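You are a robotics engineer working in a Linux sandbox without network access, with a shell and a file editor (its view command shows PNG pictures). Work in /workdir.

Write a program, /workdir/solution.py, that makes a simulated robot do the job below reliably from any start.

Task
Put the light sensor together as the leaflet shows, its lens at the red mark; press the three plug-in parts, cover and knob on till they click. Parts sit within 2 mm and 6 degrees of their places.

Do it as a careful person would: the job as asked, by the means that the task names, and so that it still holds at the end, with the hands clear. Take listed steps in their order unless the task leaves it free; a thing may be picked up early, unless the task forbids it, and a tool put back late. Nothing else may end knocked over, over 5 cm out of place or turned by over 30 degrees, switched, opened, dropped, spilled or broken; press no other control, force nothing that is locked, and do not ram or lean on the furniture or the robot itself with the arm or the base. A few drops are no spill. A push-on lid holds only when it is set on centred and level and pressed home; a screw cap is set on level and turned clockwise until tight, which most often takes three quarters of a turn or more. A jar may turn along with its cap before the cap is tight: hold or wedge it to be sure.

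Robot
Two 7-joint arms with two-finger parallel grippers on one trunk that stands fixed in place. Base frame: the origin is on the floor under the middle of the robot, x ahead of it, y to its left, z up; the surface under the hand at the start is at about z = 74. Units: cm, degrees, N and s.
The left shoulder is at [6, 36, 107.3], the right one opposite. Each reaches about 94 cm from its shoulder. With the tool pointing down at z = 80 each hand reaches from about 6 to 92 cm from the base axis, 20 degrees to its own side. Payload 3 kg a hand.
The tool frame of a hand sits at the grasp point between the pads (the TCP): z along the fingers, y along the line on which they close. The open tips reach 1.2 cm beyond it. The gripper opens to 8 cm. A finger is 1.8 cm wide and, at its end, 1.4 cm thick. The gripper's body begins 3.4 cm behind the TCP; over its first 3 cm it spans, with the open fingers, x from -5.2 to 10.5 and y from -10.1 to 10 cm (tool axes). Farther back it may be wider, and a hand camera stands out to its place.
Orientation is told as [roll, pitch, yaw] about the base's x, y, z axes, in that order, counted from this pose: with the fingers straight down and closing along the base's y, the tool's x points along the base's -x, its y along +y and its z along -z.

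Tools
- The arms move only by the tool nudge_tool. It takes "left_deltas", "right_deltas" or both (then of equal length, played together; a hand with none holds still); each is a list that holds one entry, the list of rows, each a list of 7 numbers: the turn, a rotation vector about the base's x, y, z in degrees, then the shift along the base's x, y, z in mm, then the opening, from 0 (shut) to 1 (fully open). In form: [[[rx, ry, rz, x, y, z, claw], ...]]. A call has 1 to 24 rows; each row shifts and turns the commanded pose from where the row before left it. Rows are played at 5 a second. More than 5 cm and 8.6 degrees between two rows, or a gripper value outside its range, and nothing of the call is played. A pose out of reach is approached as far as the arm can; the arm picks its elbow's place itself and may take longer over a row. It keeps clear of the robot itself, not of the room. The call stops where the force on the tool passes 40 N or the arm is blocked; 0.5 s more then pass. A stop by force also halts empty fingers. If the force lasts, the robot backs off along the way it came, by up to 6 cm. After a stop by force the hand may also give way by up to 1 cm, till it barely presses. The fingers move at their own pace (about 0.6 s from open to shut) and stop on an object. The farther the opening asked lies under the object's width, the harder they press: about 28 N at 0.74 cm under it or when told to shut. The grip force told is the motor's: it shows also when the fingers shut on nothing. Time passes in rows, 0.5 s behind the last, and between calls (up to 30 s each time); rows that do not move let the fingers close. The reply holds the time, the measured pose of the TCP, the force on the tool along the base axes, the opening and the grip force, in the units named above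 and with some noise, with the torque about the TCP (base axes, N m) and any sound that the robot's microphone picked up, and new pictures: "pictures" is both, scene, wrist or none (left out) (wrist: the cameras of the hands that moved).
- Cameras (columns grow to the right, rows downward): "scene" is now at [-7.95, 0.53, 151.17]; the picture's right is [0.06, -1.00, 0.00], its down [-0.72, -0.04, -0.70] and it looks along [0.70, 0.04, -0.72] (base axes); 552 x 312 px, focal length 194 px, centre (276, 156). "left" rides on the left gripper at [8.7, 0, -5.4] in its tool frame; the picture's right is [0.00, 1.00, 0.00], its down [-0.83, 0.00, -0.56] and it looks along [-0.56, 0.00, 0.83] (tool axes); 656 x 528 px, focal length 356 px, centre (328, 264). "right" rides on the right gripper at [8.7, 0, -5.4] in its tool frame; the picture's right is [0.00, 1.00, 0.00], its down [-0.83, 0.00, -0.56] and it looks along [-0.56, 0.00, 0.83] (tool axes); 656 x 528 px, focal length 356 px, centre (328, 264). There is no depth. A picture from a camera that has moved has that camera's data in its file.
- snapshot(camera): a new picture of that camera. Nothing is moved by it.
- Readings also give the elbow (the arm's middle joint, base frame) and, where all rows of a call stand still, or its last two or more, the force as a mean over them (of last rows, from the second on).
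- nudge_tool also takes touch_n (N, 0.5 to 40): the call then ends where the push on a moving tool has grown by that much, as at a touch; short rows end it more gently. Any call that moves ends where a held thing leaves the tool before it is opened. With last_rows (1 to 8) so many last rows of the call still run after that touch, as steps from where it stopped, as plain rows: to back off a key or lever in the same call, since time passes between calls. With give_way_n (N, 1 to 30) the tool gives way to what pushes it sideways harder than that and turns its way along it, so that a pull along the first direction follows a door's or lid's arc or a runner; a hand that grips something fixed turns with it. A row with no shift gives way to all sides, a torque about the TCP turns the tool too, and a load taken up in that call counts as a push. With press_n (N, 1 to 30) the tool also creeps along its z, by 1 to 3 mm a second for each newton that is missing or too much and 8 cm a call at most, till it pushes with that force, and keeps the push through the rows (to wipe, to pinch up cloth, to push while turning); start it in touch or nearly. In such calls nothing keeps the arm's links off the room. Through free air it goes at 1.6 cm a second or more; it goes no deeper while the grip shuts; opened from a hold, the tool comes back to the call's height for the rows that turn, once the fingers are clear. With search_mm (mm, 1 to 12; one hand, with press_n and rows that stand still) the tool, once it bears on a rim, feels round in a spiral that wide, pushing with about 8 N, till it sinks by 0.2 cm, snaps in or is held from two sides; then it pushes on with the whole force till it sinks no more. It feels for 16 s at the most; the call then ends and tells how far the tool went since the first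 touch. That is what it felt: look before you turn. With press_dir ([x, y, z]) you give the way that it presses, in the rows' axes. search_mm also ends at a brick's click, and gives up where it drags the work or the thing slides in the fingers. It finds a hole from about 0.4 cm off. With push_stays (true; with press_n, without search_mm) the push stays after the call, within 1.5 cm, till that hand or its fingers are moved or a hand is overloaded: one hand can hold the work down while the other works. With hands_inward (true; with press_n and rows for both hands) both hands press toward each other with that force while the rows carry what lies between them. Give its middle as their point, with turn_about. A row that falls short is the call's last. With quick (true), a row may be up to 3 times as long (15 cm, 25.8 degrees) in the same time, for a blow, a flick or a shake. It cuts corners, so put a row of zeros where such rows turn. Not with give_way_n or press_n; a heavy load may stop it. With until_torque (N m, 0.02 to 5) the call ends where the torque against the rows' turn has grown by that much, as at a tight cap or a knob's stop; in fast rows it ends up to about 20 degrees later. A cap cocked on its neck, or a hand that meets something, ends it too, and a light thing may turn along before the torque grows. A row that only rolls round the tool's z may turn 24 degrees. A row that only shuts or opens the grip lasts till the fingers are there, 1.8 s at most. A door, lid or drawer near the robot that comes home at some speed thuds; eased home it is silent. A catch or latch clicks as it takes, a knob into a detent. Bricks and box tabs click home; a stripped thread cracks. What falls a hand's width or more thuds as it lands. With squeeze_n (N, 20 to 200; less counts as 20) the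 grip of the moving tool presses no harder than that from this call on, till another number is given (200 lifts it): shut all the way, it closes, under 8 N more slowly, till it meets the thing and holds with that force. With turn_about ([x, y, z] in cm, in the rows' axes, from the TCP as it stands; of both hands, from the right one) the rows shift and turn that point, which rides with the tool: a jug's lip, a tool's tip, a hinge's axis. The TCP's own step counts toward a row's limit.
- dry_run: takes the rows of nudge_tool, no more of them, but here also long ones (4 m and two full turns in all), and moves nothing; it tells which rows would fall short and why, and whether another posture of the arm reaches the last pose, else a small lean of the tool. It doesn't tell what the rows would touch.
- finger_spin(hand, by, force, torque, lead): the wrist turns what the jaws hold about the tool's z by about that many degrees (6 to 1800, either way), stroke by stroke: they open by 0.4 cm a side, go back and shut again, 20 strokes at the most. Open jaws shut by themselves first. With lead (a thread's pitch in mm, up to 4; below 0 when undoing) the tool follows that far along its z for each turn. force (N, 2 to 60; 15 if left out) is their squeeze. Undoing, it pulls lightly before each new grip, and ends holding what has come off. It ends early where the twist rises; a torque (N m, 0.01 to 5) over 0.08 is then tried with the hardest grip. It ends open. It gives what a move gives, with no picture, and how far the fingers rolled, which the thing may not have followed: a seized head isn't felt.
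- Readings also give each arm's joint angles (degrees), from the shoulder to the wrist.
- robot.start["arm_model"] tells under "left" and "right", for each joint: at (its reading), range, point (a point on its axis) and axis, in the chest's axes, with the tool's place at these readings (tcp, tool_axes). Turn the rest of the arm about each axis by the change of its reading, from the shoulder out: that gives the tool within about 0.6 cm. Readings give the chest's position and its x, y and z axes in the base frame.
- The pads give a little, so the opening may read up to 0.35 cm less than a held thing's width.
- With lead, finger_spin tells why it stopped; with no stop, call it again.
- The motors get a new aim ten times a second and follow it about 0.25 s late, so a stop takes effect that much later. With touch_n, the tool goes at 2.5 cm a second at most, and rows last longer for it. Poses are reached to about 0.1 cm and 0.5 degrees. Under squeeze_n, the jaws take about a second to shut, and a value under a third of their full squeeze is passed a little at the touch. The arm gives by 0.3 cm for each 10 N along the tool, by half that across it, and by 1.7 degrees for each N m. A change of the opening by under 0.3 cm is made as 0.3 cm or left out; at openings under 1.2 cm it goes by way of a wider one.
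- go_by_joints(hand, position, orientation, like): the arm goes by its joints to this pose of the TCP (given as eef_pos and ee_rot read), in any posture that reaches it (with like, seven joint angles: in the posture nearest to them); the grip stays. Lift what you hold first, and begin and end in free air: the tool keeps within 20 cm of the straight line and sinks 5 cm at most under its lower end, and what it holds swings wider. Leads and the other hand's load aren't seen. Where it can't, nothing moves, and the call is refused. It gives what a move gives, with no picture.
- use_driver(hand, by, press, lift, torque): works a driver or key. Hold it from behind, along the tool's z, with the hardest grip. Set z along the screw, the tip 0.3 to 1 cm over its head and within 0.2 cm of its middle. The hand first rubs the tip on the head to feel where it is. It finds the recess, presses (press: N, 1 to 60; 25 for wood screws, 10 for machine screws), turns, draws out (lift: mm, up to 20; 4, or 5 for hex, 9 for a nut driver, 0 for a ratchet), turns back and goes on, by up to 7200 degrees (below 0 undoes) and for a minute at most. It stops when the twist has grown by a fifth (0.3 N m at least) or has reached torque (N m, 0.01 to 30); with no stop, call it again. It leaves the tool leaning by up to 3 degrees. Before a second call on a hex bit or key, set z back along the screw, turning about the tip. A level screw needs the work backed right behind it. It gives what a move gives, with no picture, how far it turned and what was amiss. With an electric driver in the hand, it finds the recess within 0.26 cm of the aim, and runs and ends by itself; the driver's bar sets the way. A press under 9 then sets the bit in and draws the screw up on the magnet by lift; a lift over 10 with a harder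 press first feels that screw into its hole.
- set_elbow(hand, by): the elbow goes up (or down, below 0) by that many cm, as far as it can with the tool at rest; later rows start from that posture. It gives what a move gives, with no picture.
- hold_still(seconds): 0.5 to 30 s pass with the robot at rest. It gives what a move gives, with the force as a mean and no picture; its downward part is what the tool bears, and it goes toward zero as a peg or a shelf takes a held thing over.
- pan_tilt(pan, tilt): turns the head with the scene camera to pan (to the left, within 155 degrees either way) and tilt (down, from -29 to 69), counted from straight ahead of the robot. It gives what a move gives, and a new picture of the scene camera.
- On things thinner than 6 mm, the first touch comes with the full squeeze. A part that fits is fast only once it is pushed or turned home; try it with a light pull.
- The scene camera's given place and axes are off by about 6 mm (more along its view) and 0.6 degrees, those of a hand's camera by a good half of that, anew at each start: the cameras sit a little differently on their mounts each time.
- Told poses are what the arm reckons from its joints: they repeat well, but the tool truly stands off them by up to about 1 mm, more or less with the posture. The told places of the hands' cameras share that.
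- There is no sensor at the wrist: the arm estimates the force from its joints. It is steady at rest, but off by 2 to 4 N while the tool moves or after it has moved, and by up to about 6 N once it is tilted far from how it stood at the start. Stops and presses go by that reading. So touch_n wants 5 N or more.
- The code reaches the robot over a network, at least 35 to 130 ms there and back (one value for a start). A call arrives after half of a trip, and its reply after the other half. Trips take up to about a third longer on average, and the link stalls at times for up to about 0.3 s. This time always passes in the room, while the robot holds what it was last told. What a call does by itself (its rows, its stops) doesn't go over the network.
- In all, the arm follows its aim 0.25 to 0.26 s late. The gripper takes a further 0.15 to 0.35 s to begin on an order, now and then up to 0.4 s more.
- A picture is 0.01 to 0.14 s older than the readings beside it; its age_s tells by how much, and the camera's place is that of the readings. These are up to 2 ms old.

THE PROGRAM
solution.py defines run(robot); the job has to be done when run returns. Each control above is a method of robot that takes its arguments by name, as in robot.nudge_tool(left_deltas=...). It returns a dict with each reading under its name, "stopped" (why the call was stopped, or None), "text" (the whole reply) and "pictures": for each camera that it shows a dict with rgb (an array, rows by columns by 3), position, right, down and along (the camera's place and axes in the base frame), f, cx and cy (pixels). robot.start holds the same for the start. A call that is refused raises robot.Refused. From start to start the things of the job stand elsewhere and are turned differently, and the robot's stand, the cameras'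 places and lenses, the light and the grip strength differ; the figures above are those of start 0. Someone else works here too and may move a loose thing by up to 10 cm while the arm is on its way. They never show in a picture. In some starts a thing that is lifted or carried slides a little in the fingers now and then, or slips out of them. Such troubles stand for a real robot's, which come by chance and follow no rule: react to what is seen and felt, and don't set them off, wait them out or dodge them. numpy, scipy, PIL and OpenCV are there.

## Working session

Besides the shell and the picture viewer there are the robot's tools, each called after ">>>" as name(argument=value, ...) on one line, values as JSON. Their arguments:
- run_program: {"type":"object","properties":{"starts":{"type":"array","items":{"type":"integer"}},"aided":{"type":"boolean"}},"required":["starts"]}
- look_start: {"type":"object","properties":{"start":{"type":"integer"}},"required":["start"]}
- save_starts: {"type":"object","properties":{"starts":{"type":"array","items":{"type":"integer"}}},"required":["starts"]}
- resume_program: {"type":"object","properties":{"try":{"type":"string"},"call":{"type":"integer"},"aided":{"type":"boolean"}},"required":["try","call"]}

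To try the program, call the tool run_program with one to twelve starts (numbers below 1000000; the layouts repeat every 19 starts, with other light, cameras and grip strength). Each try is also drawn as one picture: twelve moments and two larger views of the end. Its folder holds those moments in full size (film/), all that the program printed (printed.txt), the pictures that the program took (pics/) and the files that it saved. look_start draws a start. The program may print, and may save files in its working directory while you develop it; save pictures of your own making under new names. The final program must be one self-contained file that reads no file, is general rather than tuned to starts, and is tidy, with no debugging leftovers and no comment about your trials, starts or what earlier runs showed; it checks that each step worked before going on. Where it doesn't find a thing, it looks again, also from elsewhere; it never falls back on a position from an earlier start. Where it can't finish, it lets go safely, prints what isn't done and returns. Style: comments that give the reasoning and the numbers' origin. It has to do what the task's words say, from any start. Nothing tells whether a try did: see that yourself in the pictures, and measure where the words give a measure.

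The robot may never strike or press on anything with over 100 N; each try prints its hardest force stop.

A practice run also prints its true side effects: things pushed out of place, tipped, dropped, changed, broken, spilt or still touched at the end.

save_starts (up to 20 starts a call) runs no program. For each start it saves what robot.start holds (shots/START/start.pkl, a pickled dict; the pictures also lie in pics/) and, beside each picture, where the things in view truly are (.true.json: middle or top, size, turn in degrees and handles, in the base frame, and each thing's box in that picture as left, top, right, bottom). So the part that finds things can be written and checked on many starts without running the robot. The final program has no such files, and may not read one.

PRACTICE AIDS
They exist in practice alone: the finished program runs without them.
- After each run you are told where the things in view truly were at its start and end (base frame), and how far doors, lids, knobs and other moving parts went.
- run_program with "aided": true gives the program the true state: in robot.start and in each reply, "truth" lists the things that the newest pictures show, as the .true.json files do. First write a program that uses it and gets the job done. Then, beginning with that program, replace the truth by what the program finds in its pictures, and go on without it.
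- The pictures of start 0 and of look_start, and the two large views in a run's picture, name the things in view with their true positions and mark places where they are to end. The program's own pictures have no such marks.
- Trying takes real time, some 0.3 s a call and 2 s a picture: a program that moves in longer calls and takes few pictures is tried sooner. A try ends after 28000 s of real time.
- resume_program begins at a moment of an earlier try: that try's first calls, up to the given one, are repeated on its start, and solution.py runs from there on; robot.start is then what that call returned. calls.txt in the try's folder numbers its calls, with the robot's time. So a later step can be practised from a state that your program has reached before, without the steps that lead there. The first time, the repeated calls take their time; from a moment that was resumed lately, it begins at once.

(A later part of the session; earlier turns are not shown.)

```bash
cd /workdir; cat src/30_view.py src/28_colour.py
```

```text
# --------------------------------------------------------------------------
# Pictures, and fitting the edges of shapes to them
# --------------------------------------------------------------------------

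class View:
    """A picture and its camera's pose (x right, y down, z along)."""

    def __init__(self, reading, source, mount=np.eye(4)):
        picture = reading["pictures"][source]
        self.source, self.focal = source, picture["f"]
        self.centre = np.array([picture["cx"], picture["cy"]]) - 0.5
        axes = np.column_stack([picture["right"], picture["down"], picture["along"]])
        self.told = pose(picture["position"], Rotation.from_matrix(axes).as_matrix())
        self.mount, self.slack = mount, np.zeros(6)
        self.image = cv2.GaussianBlur(picture["rgb"].astype(np.float32), (0, 0), 0.6)
        self.size = np.array(self.image.shape[1::-1])
        self.tools = {hand: told_tool(reading, hand) for hand in HANDS}
        self.openings = {hand: reading[hand + "_grip_width"] for hand in HANDS}

    @property
    def camera(self):
        """The told pose, put right for how the camera sits on its mount and for the arm's own error."""
        return self.told @ self.mount @ from_twist(self.slack)

    @property
    def tool(self):
        """Where the hand that carries this camera truly was."""
        return self.camera @ inverse(CAMERA @ self.mount)

    def pixels(self, local):
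        return local[..., :2] / np.maximum(local[..., 2:], 0.1) * self.focal + self.centre

    def project(self, points):
        return self.pixels(apply(inverse(self.camera), points))

    def inside(self, pixels, border=0):
        return ((pixels >= border) & (pixels <= self.size - 1 - border)).all(-1)

    def read(self, layer, pixels):
        pixels = np.clip(np.rint(pixels).astype(int), 0, self.size - 1)
        return layer[pixels[..., 1], pixels[..., 0]]

    def draw(self, bodies):
        """What the given (shape, pose) pairs would cover: 1 / depth, and the stuff's index in STUFFS."""
        nearness, stuff = np.zeros(self.size[::-1], np.float32), np.full(self.size[::-1], -1, np.int8)
        for shape, place in bodies:
            local = inverse(self.camera) @ place
            eye = inverse(local)[:3, 3]
            for solid in shape.solids:
                for face, plane in zip(solid.faces, solid.planes):
                    height = plane[:3] @ eye + plane[3]
                    if height > 0.02:
                        slope = -(local[:3, :3] @ plane[:3]) / height
                        self._draw_face(apply(local, face), slope, nearness, stuff, STUFFS.index(solid.stuff))
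        return nearness, stuff

    def _draw_face(self, rim, slope, nearness, stuff, index):
        ahead = rim[:, 2] - 1
        if ahead.min() < 0:  # cut off what lies less than 1 cm before the camera
            kept = []
            for a, b, da, db in zip(rim, np.roll(rim, -1, 0), ahead, np.roll(ahead, -1)):
                kept += [a] * int(da >= 0) + ([a + (b - a) * da / (da - db)] if da * db < 0 else [])
            if len(kept) < 3:
                return
            rim = np.array(kept)
        rim = self.pixels(rim)
        (u0, v0), (u1, v1) = np.maximum(rim.min(0), 0).astype(int), np.minimum(rim.max(0) + 2, self.size).astype(int)
        if u1 > u0 and v1 > v0:
            mask = np.zeros((v1 - v0, u1 - u0), np.uint8)
            cv2.fillConvexPoly(mask, np.rint((rim - (u0, v0)) * 16).astype(np.int32), 1, shift=4)
            near = (slope[0] * (np.arange(u0, u1) - self.centre[0]) / self.focal + slope[2]).astype(np.float32) \
                + (slope[1] * (np.arange(v0, v1) - self.centre[1]) / self.focal).astype(np.float32)[:, None]
            mask = (mask > 0) & (near > nearness[v0:v1, u0:u1])
            nearness[v0:v1, u0:u1][mask], stuff[v0:v1, u0:u1][mask] = near[mask], index

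    def scenery(self, bodies):
        """The depth beyond which the bodies and the hands hide things, and the stuff that is seen there."""
        hands = []
        for hand, tool in self.tools.items():
            own = hand == self.source
            hands += [(FINGER, (self.tool if own else tool) @ finger) for finger in finger_poses(self.openings[hand])]
            hands += [] if own else [(PALM, tool)]
        # Both are grown by a few pixels, the hands by more since their shapes are rougher.
        hands = cv2.dilate(self.draw(hands)[0], np.ones((7, 7), np.uint8))
        nearness, stuff = self.draw(bodies)
        stuff[hands > nearness] = STUFFS.index("print")
        return 1 / (np.maximum(hands, cv2.dilate(nearness, np.ones((3, 3), np.uint8))) + 1e-4), stuff

    def blinds(self, bodies):
        return self.scenery(bodies)[0]

    def balance(self, bodies, white):
        """Sorts the pixels by colour, against the kit board where enough of it shows, else against `white`."""
        board = self.scenery(bodies)[1] == STUFFS.index("tray")
        self.white = np.median(self.image[board], 0) if board.mean() > 0.08 or white is None else white
        self.cells = colour_cells(self.image, self.white)

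    def finger_edges(self):
        """The lines on this camera's own fingers, as `edges` gives them."""
        starts, runs = FINGER_LINES[:, 0], FINGER_LINES[:, 1] - FINGER_LINES[:, 0]
        points = np.vstack([starts + t * runs for t in np.linspace(0.12, 0.88, 6)]) + Y * self.openings[self.source] / 2
        ways, local = np.tile(unit(runs), (6, 1)), inverse(CAMERA @ self.mount)
        points, ways = (np.vstack([a, a * (1, -1, 1)]) for a in (points, ways))
        return apply(local, points), ways @ local[:3, :3].T, np.ones(len(points), bool)

    def edges(self, shape, place, blinds):
        """The shape's edges that show, in the camera's axes: points, their ways, and which are outlines."""
        local = inverse(self.camera) @ place
        eye = inverse(local)[:3, 3]
        ray, (one, two) = unit(eye - shape.edge_points), shape.edge_normals
        facing_one, facing_two = (one * ray).sum(1), (two * ray).sum(1)
        outline = (facing_one > 0) != (facing_two > 0)
        shown = np.flatnonzero(outline | ((facing_one > 0.12) & (facing_two > 0.12) & shape.edge_sharp))
        points = apply(local, shape.edge_points[shown])
        pixels = self.pixels(points)
        shown = shown[(points[:, 2] > 2) & self.inside(pixels, 6) & (points[:, 2] < self.read(blinds, pixels) + 0.35)]
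        shown = shown[~shape.hides(shape.edge_points[shown], eye)]
        # A rounded edge shows further in than the sharp corner would.
        corner, outward = one[shown] + two[shown], unit(np.cross(shape.edge_ways[shown], ray[shown]))
        outward *= np.sign((outward * corner).sum(1))[:, None]
        inset = shape.edge_rounding[shown] * (np.where(outline[shown, None], outward, unit(corner)) - corner)
        return apply(local, shape.edge_points[shown] + inset), shape.edge_ways[shown] @ local[:3, :3].T, outline[shown]

    def support(self, points, ways, blinds):
        """For each set of edge points: how many lie on an edge of the picture, less a share for those that show."""
        pixels = self.pixels(points)
        across = unit(self.pixels(points + 0.01 * ways) - pixels)[..., ::-1] * (1, -1)
        ahead, behind = (cv2.remap(self.image, (pixels + s * 1.2 * across).astype(np.float32), None, cv2.INTER_LINEAR) for s in SIGNS)
        step = ((ahead - behind) ** 2).sum(-1) / (1 + (ahead + behind).mean(-1) / 60)  # in shade all steps are smaller
        shown = self.inside(pixels, 6) & (points[..., 2] < self.read(blinds, pixels) + 0.35)
        return ((step / (step + 40) - 0.3) * shown).sum(-1)

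    def pull(self, points, ways, outline, reach):
        """How the picture's edges pull on those of a shape, from about `reach` pixels away.

        Gives the normal equations (matrix, vector) for a twist of the shape in the camera's axes,
        and the share of its outline that lies on an edge."""
        if len(points) < 4:
            return np.zeros((6, 6)), np.zeros(6), np.zeros(2)
        pixels = self.pixels(points)
        along = unit(self.pixels(points + 0.01 * ways) - pixels)
        across = along[:, ::-1] * (1, -1)
        steps = np.arange(-int(2.5 * reach + 2), int(2.5 * reach + 2) + 0.01, 0.5)
        profile = 0
        for aside in (-1.5, 0, 1.5):
            grid = (pixels[:, None] + steps[:, None] * across[:, None] + aside * along[:, None]).astype(np.float32)
            profile = profile + cv2.remap(self.image, grid, None, cv2.INTER_CUBIC, borderMode=cv2.BORDER_REPLICATE) / 3
        slope = np.linalg.norm(profile[:, 2:] - profile[:, :-2], axis=2)
        before, here, after = slope[:, :-2], slope[:, 1:-1], slope[:, 2:]
        peak = (here >= before) & (here > after)
        offsets = steps[2:-2] + peak * 0.25 * (before - after) / (before - 2 * here + after - 1e-6)
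        # Each peak votes by its strength (capped, so that a strong edge nearby doesn't win) and nearness.
        votes = peak * np.minimum(here, 25) ** 2 * np.exp(-offsets ** 2 / (2 * reach ** 2))
        total = votes.sum(1)
        miss = (votes * offsets).sum(1) / (total + 1e-9)
        found = total / (total + 25) / (1 + (miss / reach) ** 2)
        weight = found * np.where(outline, 1, 0.5) * EDGE_WEIGHT
        shift = np.column_stack([across, -(across * points[:, :2]).sum(1) / points[:, 2]]) * self.focal / points[:, 2:]
        rows = np.hstack([shift, np.cross(points, shift)])
        return rows.T @ (rows * weight[:, None]), rows.T @ (weight * miss), np.array([found[outline].sum(), outline.sum()])


# An edge point is good to about 0.3 pixels, but some 20 neighbours along an edge err alike.
EDGE_WEIGHT = 0.5


def firmness(cm, degrees, axes=np.eye(3)):
    """The weights of a twist that is expected to stay within about these bounds along and about `axes`."""
    both = np.kron(np.eye(2), axes)
    return both / np.r_[np.broadcast_to(cm, 3), np.radians(np.broadcast_to(degrees, 3))] ** 2 @ both.T


# The task gives the cameras' error on their mounts and the arms' (up to 1 mm, changing with posture).
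MOUNT_FIRMNESS, SLACK_FIRMNESS = firmness(0.35, 0.4), firmness(0.05, 0.06)


def adjust(shapes, places, firm, views, blinds, reaches, mounts=False, slack=False):
    """Moves shapes (and, if asked, the cameras) till their edges lie on the pictures'.

    `firm` holds each shape near its given place (see firmness; None: it stays there). Gives the
    new places and, for each shape, the share of its outline that was found."""
    given, places = list(places), list(places)
    sources = sorted({view.source for view in views}) if mounts else []
    blocks = ([("shape", i) for i, f in enumerate(firm) if f is not None] + [("mount", s) for s in sources]
              + [("slack", k) for k in range(len(views)) if slack])
    at = {block: slice(6 * n, 6 * n + 6) for n, block in enumerate(blocks)}
    pivots = [pose(shape.middle) for shape in shapes]
    for reach in reaches:
        matrix, state = np.zeros((6 * len(blocks),) * 2), np.zeros(6 * len(blocks))
        for (kind, key), span in at.items():
            if kind == "shape":
                matrix[span, span] = firm[key]
                state[span] = to_twist(inverse(given[key] @ pivots[key]) @ places[key] @ pivots[key])
            elif kind == "mount":
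                matrix[span, span] = MOUNT_FIRMNESS
                state[span] = to_twist(next(view.mount for view in views if view.source == key))
            else:
                matrix[span, span], state[span] = SLACK_FIRMNESS, views[key].slack
        vector, found = -matrix @ state, np.zeros((len(shapes), 2))
        for (k, view), (i, shape) in itertools.product(enumerate(views), enumerate(shapes)):
            pulls, push, share = view.pull(*view.edges(shape, places[i], blinds[k]), reach)
            found[i] += share
            chain = np.zeros((6, len(vector)))
            for block, effect in ((("shape", i), adjoint(inverse(view.camera) @ places[i] @ pivots[i])),
                                  (("mount", view.source), -np.eye(6)), (("slack", k), -np.eye(6))):
                if block in at:
                    chain[:, at[block]] = effect
            matrix += chain.T @ pulls @ chain
            vector += chain.T @ push
        for view in views if mounts else []:  # the fingers tie a camera to its own tool
            pulls, push, _ = view.pull(*view.finger_edges(), 2 * reach - 0.5)
            span = at["mount", view.source]
            matrix[span, span] += pulls
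            vector[span] -= push
        step = np.linalg.solve(matrix, vector)
        for (kind, key), span in at.items():
            if kind == "shape":
                places[key] = places[key] @ pivots[key] @ from_twist(step[span]) @ inverse(pivots[key])
            elif kind == "mount":
                for view in views:
                    if view.source == key:
                        view.mount = view.mount @ from_twist(step[span])
            else:
                views[key].slack = views[key].slack + step[span]
    return places, found[:, 0] / (found[:, 1] + 1)


def warmth_plan(views, height, xs, ys):
    """A level map (rows: xs) of how warm the colour is, from -0.5 (the table) to 0.5 (card and paper)."""
    grid = np.stack([*np.meshgrid(xs, ys, indexing="ij"), np.full((len(xs), len(ys)), height)], -1)
    layers = []
    for view in views:
        local = apply(inverse(view.camera), grid)
        pixels = view.pixels(local)
        seen = view.inside(pixels) & (local[..., 2] > 2) & (local[..., 2] < view.read(view.blinds([]), pixels) + 0.5)
        colour = view.read(view.image, pixels) + 5
        layers.append(np.ma.array(np.log(colour[..., 0] / colour[..., 2]), mask=~seen))
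    plan = np.ma.median(np.ma.stack(layers), axis=0).filled(np.nan)
    low, high = np.nanpercentile(plan, [25, 90])
    return np.nan_to_num(np.clip((plan - low) / (high - low), 0, 1) - 0.5).astype(np.float32)


def find_rim(views, height, xs, ys, yaws, beyond):
    """Where an outline is warmest inside and coolest outside: (score up to 1, pose).

    `beyond(x, y)` tells how far a point lies outside the outline; the bands compared are 1.5 cm wide."""
    cell, margin = 0.5, 60
    xs, ys = (np.arange(low - margin * cell, high + margin * cell, cell) for low, high in (xs, ys))
    plan, span = warmth_plan(views, height, xs, ys), np.arange(-margin, margin + 1) * cell
    offsets, best = np.stack(np.meshgrid(span, span, indexing="ij"), -1), (-1, None)
    for yaw in yaws:
        outside = beyond(*np.moveaxis(offsets @ turn(Z, yaw)[:2, :2], -1, 0))
        inner, outer = (np.abs(outside - band) < 0.75 for band in (-0.75, 0.75))
        score = cv2.matchTemplate(plan, (inner / inner.sum() - outer / outer.sum()).astype(np.float32), cv2.TM_CCORR)
        i, j = np.unravel_index(score.argmax(), score.shape)
        if score[i, j] > best[0]:
            best = (score[i, j], pose((xs[i + margin], ys[j + margin], height), turn(Z, yaw)))
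    return best


def find_tray(views):
    return find_rim(views, TABLE_HEIGHT + TRAY_THICKNESS, (35, 100), (-40, 40), range(-90, 90, 2),
                    lambda x, y: np.maximum(np.abs(x) - TRAY_HALF[0], np.abs(y) - TRAY_HALF[1]))


def find_leaflet(views, tray):
    """Its foot, behind the kit board; only the lowest 4 cm count, since higher up it leaves the table."""
    x, y, z = tray[:3, 3]
    score, foot = find_rim(views, z - TRAY_THICKNESS, (x + 12, x + 35), (y - 25, y + 25), range(-30, 31),
                           lambda x, y: np.where(x < 4, np.maximum(-x, np.abs(y) - LEAFLET_HALF), 9))
    blinds = [view.blinds([(SHAPES["tray"], tray)]) for view in views]
    firm = firmness((1, 0.1, 0.02), (0.1, 0.1, 2))
    return score, adjust([LEAFLET_FOOT], [foot], [firm], views, blinds, (6, 6, 4, 3, 2, 1.5, 1))[0][0]


# --------------------------------------------------------------------------
# Colours. A pixel is told by log(red / green), log(blue / green) and the log of
# its brightest channel, all relative to the kit board in the same picture, so
# that neither the light nor a camera's cast matters.
# --------------------------------------------------------------------------

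COLOURS = [  # stuff, the share of its pixels in this cluster, the three figures' means, and their spread
    ("tray", 0.85, (0.00, -0.01, 0.06), (0.022, 0.033, 0.18)),
    ("tray", 0.15, (-0.03, 0.06, -0.45), (0.030, 0.045, 0.20)),
    ("table", 0.9, (-0.25, 0.22, 0.03), (0.029, 0.031, 0.20)),
    ("table", 0.1, (-0.27, 0.27, -0.45), (0.035, 0.040, 0.20)),
    ("grey", 0.9, (-0.07, 0.13, -0.13), (0.025, 0.037, 0.23)),
    ("grey", 0.1, (-0.10, 0.20, -0.64), (0.035, 0.045, 0.19)),
    ("metal", 1.0, (-0.05, 0.15, -0.11), (0.033, 0.050, 0.24)),
    ("white", 1.0, (-0.04, 0.08, 0.18), (0.023, 0.039, 0.29)),
    ("dark", 0.7, (-0.10, 0.21, -0.72), (0.043, 0.051, 0.20)),
    ("dark", 0.3, (-0.20, 0.30, -1.03), (0.122, 0.067, 0.15)),
    ("slate", 1.0, (-0.09, 0.20, -0.58), (0.035, 0.050, 0.24)),
    ("hole", 1.0, (-0.27, 0.32, -0.88), (0.116, 0.148, 0.28)),
    ("red", 0.5, (0.79, 0.20, -0.22), (0.097, 0.041, 0.17)),
    ("red", 0.3, (0.56, 0.11, 0.03), (0.141, 0.034, 0.18)),
    ("red", 0.2, (0.38, 0.13, -0.50), (0.120, 0.050, 0.25)),
    ("orange", 0.6, (0.43, -0.41, 0.14), (0.033, 0.077, 0.19)),
    ("orange", 0.4, (0.33, -0.12, -0.34), (0.076, 0.097, 0.30)),
    ("yellow", 0.8, (0.09, -0.78, 0.16), (0.022, 0.106, 0.16)),
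    ("yellow", 0.2, (0.06, -0.41, -0.13), (0.030, 0.123, 0.38)),
    ("green", 0.7, (-0.55, -0.31, -0.04), (0.055, 0.042, 0.18)),
    ("green", 0.3, (-0.38, -0.13, -0.49), (0.130, 0.087, 0.25)),
    ("board", 0.7, (-0.54, -0.12, -0.42), (0.123, 0.042, 0.18)),
    ("board", 0.2, (-0.17, 0.01, 0.06), (0.072, 0.041, 0.31)),
    ("board", 0.2, (-0.45, 0.02, -0.78), (0.103, 0.068, 0.17)),
    ("blue", 0.7, (-0.39, 0.40, -0.08), (0.044, 0.042, 0.17)),
    ("blue", 0.2, (-0.27, 0.30, -0.18), (0.063, 0.055, 0.34)),
    ("blue", 0.1, (-0.48, 0.47, -0.39), (0.051, 0.045, 0.25)),
]
STUFFS = list(dict.fromkeys(row[0] for row in COLOURS)) + ["print"]
# Stuffs that colour alone doesn't part; one of a group is no evidence against another.
ALIKE = [{"grey", "metal", "white"}, {"dark", "hole", "slate"}, {"slate", "grey", "metal"}, {"green", "board"}]
KIN = np.array([[a == b or b == "print" or any({a, b} <= group for group in ALIKE) for b in STUFFS] + [False]
                for a in STUFFS])
COLOUR_LOW, COLOUR_STEP, COLOUR_COUNT = np.array([-1.2, -1.4, -2.0]), np.array([0.02, 0.02, 0.1]), (120, 105, 29)


def colour_evidence():
    """For each stuff and each cell of colour: from -1 (surely another stuff) to 1 (surely this)."""
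    cells = COLOUR_LOW + COLOUR_STEP * (np.indices(COLOUR_COUNT).reshape(3, -1).T + 0.5)
    likely = dict.fromkeys(STUFFS[:-1], 0)
    for name, share, mean, spread in COLOURS:  # Student's t, whose long tails allow for glare and shade
        likely[name] += share * (1 + (((cells - mean) / spread) ** 2).sum(1) / 8) ** -5.5 / np.prod(spread)
    rows = []
    for name, own in likely.items():
        rivals = [key for key, kin in zip(likely, KIN[STUFFS.index(name)]) if not kin and key != "hole"]
        other = np.max([likely[key] for key in rivals], 0) + 0.5
        rows.append((own - other) / (own + other))
    return np.array(rows, np.float32)


def colour_cells(image, white):
    logs = np.log(image / white + np.float32(0.02))
    figures = np.stack([logs[..., 0] - logs[..., 1], logs[..., 2] - logs[..., 1], logs.max(-1)], -1)
    cells = ((figures - COLOUR_LOW) / COLOUR_STEP).astype(np.int32)
    return np.ravel_multi_index(np.moveaxis(cells, -1, 0), COLOUR_COUNT, mode="clip").astype(np.int32)


EVIDENCE = colour_evidence()
```

```bash
cd /workdir; cat src/32_find.py; cat dev/p1.py dev/t8.py dev/par.sh
```

```text
# --------------------------------------------------------------------------
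# Finding a part: colour says roughly how it lies, edges say exactly
# --------------------------------------------------------------------------

# In this order the telling colours come first, and the dark parts are sought in what is left.
MAIN_STUFF = {"board": "board", "cover": "blue", "lens panel": "red", "relay": "orange", "plug": "green",
              "fuse": "yellow", "socket panel": "slate", "knob": "dark"}
SIDES = spread_directions(200).astype(np.float32)
CUBE_TURNS = Rotation.create_group("O").as_matrix()
# Every way that a part may lie, about 17 degrees apart.
ALL_TURNS = np.array([turn(Z, yaw) @ tool_axes(up, X + 0.1 * Y).T for yaw in range(0, 360, 15)
                      for up in np.vstack([np.eye(3), -np.eye(3), spread_directions(110)])])
FLAT_TURNS = ALL_TURNS[np.abs(ALL_TURNS[:, 2]).max(1) > 0.9999]


class Fit(NamedTuple):
    place: np.ndarray
    gain: float     # cm2 of the right colour less those of the wrong one, summed over the views
    colour: float   # that as a share of the area in sight
    outline: float  # the share of the outline that lies on edges

    def merit(self):
        return self.gain * (0.3 + self.outline)

    def sure(self):
        return self.colour > 0.4 and self.outline > 0.6

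    def likely(self):
        """Right fits lie well above these shares, and wrong ones have under 0.4 of their outline."""
        return self.gain > 0.3 and self.colour > 0.15 and self.outline > 0.42


def ground(tray, points):
    """The height of the kit board, or beside it of the table, under the points."""
    beside = (np.abs((points - tray[:3, 3]) @ tray[:3, :2]) > TRAY_HALF).any(-1)
    return tray[2, 3] - TRAY_THICKNESS * beside


@functools.cache
def looks(name):
    """The middle of a part's main stuff, points on the part from there, their stuff, and for each
    of SIDES those that show and how large."""
    shape = SHAPES[name]
    points, normals, areas, stuffs = shape.surface(np.sqrt(shape.surface(0.3)[2].sum() / 420))
    cover = np.array([areas * np.maximum(normals @ side, 0) * ~shape.hides(points + 0.01 * normals, 100 * side)
                      for side in SIDES], np.float32)
    shown = np.argsort(-cover, axis=1)[:, :int(np.percentile((cover > 0).sum(1), 90))]
    main = np.vstack([solid.corners for solid in shape.solids if solid.stuff == MAIN_STUFF[name]])
    pivot = (main.min(0) + main.max(0)) / 2
    return (pivot, (points - pivot).astype(np.float32), np.array([STUFFS.index(s) for s in shape.stuffs])[stuffs],
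            shown, np.take_along_axis(cover, shown, 1))


class Search:
    """Looks for one part in some views, among other bodies whose places are known."""

    def __init__(self, name, views, bodies, tray):
        self.shape, self.main, self.tray = SHAPES[name], STUFFS.index(MAIN_STUFF[name]), tray
        self.pivot, self.points, self.stuffs, self.shown, self.cover = looks(name)
        self.twins, self.bodies = np.array(TWINS[name]), bodies
        self.sights = self.all_sights = [(view, *view.scenery(bodies)) for view in views]

    def score(self, middles, axes):
        """For each pose the area that speaks for it less that against it, and the area in sight (cm2)."""
        gain, seen = np.zeros((2, len(middles)))
        for view, blinds, known in self.sights:
            to_camera = inverse(view.camera)
            local, centres = (to_camera[:3, :3] @ axes).astype(np.float32), apply(to_camera, middles).astype(np.float32)
            side = (-(centres[:, None] @ local)[:, 0] @ SIDES.T).argmax(1)
            shown = self.shown[side]
            x, y, z = (local @ self.points[shown].transpose(0, 2, 1) + centres[..., None]).transpose(1, 0, 2)
            scale = np.float32(view.focal) / np.maximum(z, 0.1)
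            u, v = ((a * scale + np.float32(c + 0.5)).astype(np.int32) for a, c in zip((x, y), view.centre))
            inside = (u > 0) & (u < view.size[0]) & (v > 0) & (v < view.size[1])
            at, stuffs = (v * int(view.size[0]) + u) * inside, self.stuffs[shown]
            area = self.cover[side] * (inside & (z < blinds.take(at) + 0.4))
            evidence = EVIDENCE.take(stuffs * EVIDENCE.shape[1] + view.cells.take(at))
            # A colour that something else explains already is little reason for this part to be there.
            evidence[(evidence > 0) & KIN[stuffs, known.take(at)]] *= 0.2
            gain += (area * evidence).sum(1)
            seen += area.sum(1)
        # What would be sunk in the board or the table is out of sight, and has to count against a pose here.
        points = self.points[::5] @ axes.transpose(0, 2, 1) + middles[:, None]
        sunk = np.clip((ground(self.tray, points) - points[..., 2] - 0.05) / 0.15, 0, 1).mean(1)
        return gain - 4 * sunk * self.cover.sum(1).mean() * len(self.sights), seen

    def distinct(self, axes, gains, count, degrees):
        """Indices of the best orientations, none of them within so many degrees of a better one."""
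        free, chosen = np.ones(len(axes), bool), []
        while len(chosen) < count and free.any():
            chosen.append(np.where(free, gains, -np.inf).argmax())
            traces = axes.reshape(-1, 9) @ (axes[chosen[-1]] @ self.twins).reshape(-1, 9).T
            free &= traces.max(1) < 1 + 2 * np.cos(np.radians(degrees))
        return chosen

    def climb(self, middles, axes, spread, keep, rounds=9, level=False):
        """Random search from each start, narrowing as it goes; gives the `keep` best different poses.

        With `level` the part only slides and turns on the ground."""
        chance, tries = np.random.default_rng(0), 36
        for step in range(rounds):
            scale = spread * 0.12 ** (step / (rounds - 1))
            shifts = chance.normal(size=(len(middles), tries, 3)) * scale
            spins = chance.normal(size=(len(middles), tries, 3)) * min(0.25, scale / (0.7 * self.shape.radius))
            shifts[:, 0] = spins[:, 0] = 0
            if level:
                shifts[..., 2] = spins[..., :2] = 0
            tried = Rotation.from_rotvec(spins.reshape(-1, 3)).as_matrix() @ np.repeat(axes, tries, 0)
            gain = self.score((middles[:, None] + shifts).reshape(-1, 3), tried)[0].reshape(-1, tries)
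            elite = np.argsort(-gain, axis=1)[:, :4, None]
            middles = middles + np.take_along_axis(shifts, elite, 1).mean(1)
            axes = Rotation.from_rotvec(np.take_along_axis(spins, elite, 1).mean(1)).as_matrix() @ axes
            best = self.distinct(axes, np.sort(gain)[:, -4:].mean(1), max(keep, int(0.75 * len(middles))), 12)
            middles, axes = middles[best], axes[best]
        return [pose(m - a @ self.pivot, a) for m, a in zip(middles[:keep], axes[:keep])]

    def spots(self, relief, count):
        """The likeliest places of the part's middle: on top of what is known, where most views see its main colour."""
        cell = 0.4
        grid = np.meshgrid(np.arange(-26, 22, cell), np.arange(-35, 35, cell), np.arange(0.25, 3, 0.5), indexing="ij")
        points, votes, voters = np.stack(grid, -1) + self.tray[:3, 3] * (1, 1, 0), 0, 1.5
        points[..., 2] += relief.under(points)
        for view, blinds, known in self.all_sights:
            local = apply(inverse(view.camera), points)
            pixels = view.pixels(local)
            seen = view.inside(pixels) & (local[..., 2] > 3) & (local[..., 2] < view.read(blinds, pixels) + 0.5)
            there = (EVIDENCE[self.main].take(view.cells) > 0) & ~KIN[self.main].take(known)
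            votes, voters = votes + seen * view.read(there, pixels), voters + seen
        size = self.shape.radius / 3
        votes = (votes / voters) ** 3 * (points[..., 2] < self.tray[2, 3] + 6)
        heaps = gaussian_filter(votes, (size / cell, size / cell, size / 0.7), mode="constant")
        found, least = [], max(0.001, 0.2 * heaps.max())
        while len(found) < count and heaps.max() > least:
            spot = peak = points[np.unravel_index(heaps.argmax(), heaps.shape)]
            for _ in range(4):  # on to the middle of the votes that one such part could cover
                near = np.linalg.norm((points - spot)[..., :2], axis=-1) < self.shape.radius
                spot = np.average(points[near], 0, votes[near] + 1e-9)
            heaps[near | (np.linalg.norm((points - peak)[..., :2], axis=-1) < self.shape.radius)] = 0
            found.append(spot)
        return found

    def focus(self, spot, count=5):
        """From here on only the nearest views that show the spot are used."""
        def rank(sight):
            view, blinds, _ = sight
            local = apply(inverse(view.camera), spot + self.shape.radius / 2 * np.vstack([np.eye(3), -X, -Y]))
            pixels = view.pixels(local)
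            shows = view.inside(pixels) & (local[:, 2] > 2) & (local[:, 2] < view.read(blinds, pixels) + 0.5)
            return shows.mean() / np.linalg.norm(local[0])
        self.sights = [sight for sight in sorted(self.all_sights, key=rank, reverse=True)[:count] if rank(sight) > 0]

    def settle(self, place, firm=firmness(0.5, 20), reaches=(3, 2, 1.5, 1, 1, 0.7, 0.7)):
        """Fits the edges from a rough pose."""
        views, blinds = [s[0] for s in self.sights], [s[1] for s in self.sights]
        (place,), (outline,) = adjust([self.shape], [place], [firm], views, blinds, reaches)
        (gain,), (seen,) = self.score(apply(place, [self.pivot]), place[None, :3, :3])
        return Fit(place, gain, gain / (seen + 1e-3), outline)

    def around(self, spot):
        """The fits near a spot, best first, with nothing known of how the part is turned."""
        self.focus(spot, 4)
        floors, spread = ground(self.tray, spot + self.shape.radius / 2 * np.array([X, Y, -X, -Y])), 0.2 + 0.15 * self.shape.radius
        roughs = []
        # Most parts lie flat on the ground; the others lean on something, and may lie higher.
        for turns, floor, level in ((FLAT_TURNS, floors.max(), True), (ALL_TURNS, floors.mean(), False)):
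            middles = np.tile(spot, (len(turns), 1))
            middles[:, 2] = np.maximum(floor - (turns[:, 2] @ self.points.T).min(1), 0 if level else spot[2] - 0.6)
            best = self.distinct(turns, self.score(middles, turns)[0], 20, 30)
            roughs.append(self.climb(middles[best], turns[best], spread, 3, level=level))
        self.focus(spot, 7)
        fits = [self.settle(rough) for rough in roughs[0]] + [self.polish(roughs[1][0], 0.35)]
        return self.look_alikes(max(fits, key=Fit.merit).place)

    def polish(self, place, spread):
        """The fit that colour and edges lead to from a pose that is off by about `spread` cm."""
        return self.settle(self.climb(apply(place, [self.pivot]), place[None, :3, :3], spread, 1, 12)[0])

    def look_alikes(self, place):
        """These parts are nearly boxes, so what fits next best is a quarter or a half turn away."""
        middles, axes = np.tile(apply(place, self.pivot), (24, 1)), place[:3, :3] @ CUBE_TURNS
        best = self.distinct(axes, self.score(middles, axes)[0], 10, 45)
        fits = [self.settle(rough) for rough in [place] + self.climb(middles[best], axes[best], 0.2, 4, 6)]
        best = self.distinct(np.array([fit.place[:3, :3] for fit in fits]), [fit.merit() for fit in fits], 4, 45)
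        return [fits[i] for i in best]


def laid_flat(name, place, tray):
    """The pose made level and set on the ground if it is nearly so, which is surer than any fit; else None."""
    k = np.abs(place[2, :3]).argmax()
    up = place[:3, k] * np.sign(place[2, k])
    middle = apply(place, SHAPES[name].middle)
    level = turned_about(place, middle, Rotation.align_vectors([Z], [up])[0].as_matrix())
    corners = apply(level, SHAPES[name].corners)
    drop = (corners[:, 2] - ground(tray, corners)).min()
    return shifted(level, -Z * drop) if up[2] > np.cos(np.radians(4)) and abs(drop) < 0.15 else None
exec(open('/workdir/dev/lib.py').read())
class K:
    def seat(self,name): return self.base@pose(SEATS[name])
def desc(name,g,P=None):
    c=g['clamp'][:3,1]; t=g['tool']; ar=.2/max(1e-3,grip_cost(name,np.array([g]))[0][0])
    return f"{'xyz'[np.abs(c).argmax()]}{g['width']:.1f} a{ar:.2f} g{g['gap']:.2f}"+(f" t{tilts(P@t):.0f}" if P is not None else '')
verbose=len(sys.argv)>1 and sys.argv[1]=='v'
for s in [int(a) for a in sys.argv[1+verbose:]] or STARTS:
    log,vs,T,B=scene(s); tr=truth(log); found=pickle.load(open(f'dev/found{s}.pkl','rb'))
    k=K(); k.tray,k.base,k.table=T,B,T[2,3]-.8; k.leaflet=find_leaflet(vs,T)[1]
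    st=log[0]['reading']; pl=Planner(k,{h:Arm(st,h) for h in HANDS}); line=f'{s}'; dz={}
    for n in list(found):
        if np.linalg.norm(vs_truth(n,found[n],tr[TN[n]])[0])>.4: del found[n]
        elif (f:=laid_flat(n,found[n],T)) is not None: dz[n]=(apply(found[n],SHAPES[n].middle)-apply(f,SHAPES[n].middle))[2]; found[n]=f
    for name in SEATS:
        if name in found:
            t0=time.time(); P=found.pop(name)
            bodies=[(SHAPES['tray'],T),(SHAPES['base'],B),(LEAFLET,k.leaflet),(BYSTANDERS,T)]+[(SHAPES[n],p) for n,p in found.items()]
            g=pl.picks(name,P,bodies); t1=time.time(); holds={h:pl.with_arm(h,g,P@g['tool']) for h in HANDS}; t2=time.time()
            r=pl.route(name,holds,bodies); t3=time.time()
            if verbose: print(s,name,len(g),[len(x) for x in holds.values()],r and (f'{r.cost:.2f}',r.hand,desc(name,r.grasp,P),desc(name,r.final,k.seat(name)),f"{r.final['short']:.2f}",None if r.meeting is None else int(r.meeting[2,3]-k.table)),f'{t1-t0:.1f} {t2-t1:.1f} {t3-t2:.1f}',flush=True)
            line+=f" {name[:3]}:"+(f"{r.cost:.1f}{'' if r.meeting is None else 'H'}" if r else f"--({min([x['cost'].min() if len(x) else 99 for x in holds.values()]):.1f})")
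        found[name]=k.seat(name)
    print(line,'|',' '.join(f'{n[:2]}{d*100:.0f}' for n,d in dz.items()),flush=True)
exec(open('/workdir/dev/lib.py').read())
for s in [int(a) for a in sys.argv[1:]] or STARTS:
    log=load(s); tr=truth(log); t=time.time(); vs=[mkview(p) for p in log if p['tag']=='survey']
    k=Kit(find_tray([mkview(p) for p in log[:3]])[1]); k.calibrate(vs); t1=time.time()
    w=Assembler.__new__(Assembler); w.kit=k; w.find_all(vs); line=f'{s}'
    for name in MAIN_STUFF:
        if name not in k.places: line+=f' {name}:NONE'; continue
        S=k.search(name,vs); S.focus(apply(k.places[name],SHAPES[name].middle),7); f=S.settle(k.places[name]); d,dt=vs_truth(name,k.places[name],tr[TN[name]])
        line+=f' {name[:2]}:{f.colour*100:.0f}/{f.outline*100:.0f}'+(f'[d{np.linalg.norm(d):.1f} t{dt:.0f}]' if np.linalg.norm(d)>.3 or abs(dt)>4 else '')
    print(line,round(t1-t),round(time.time()-t1),flush=True)
    pickle.dump({n:inverse(k.tray)@p for n,p in k.places.items()},open(f'dev/rel{s}.pkl','wb'))
export OMP_NUM_THREADS=1; (python $1 19 20 21 22 23 24 25 26 27 28 > /tmp/a.txt 2>&1 & python $1 29 30 31 32 33 34 35 36 37 > /tmp/b.txt 2>&1; wait); cat /tmp/a.txt /tmp/b.txt
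```

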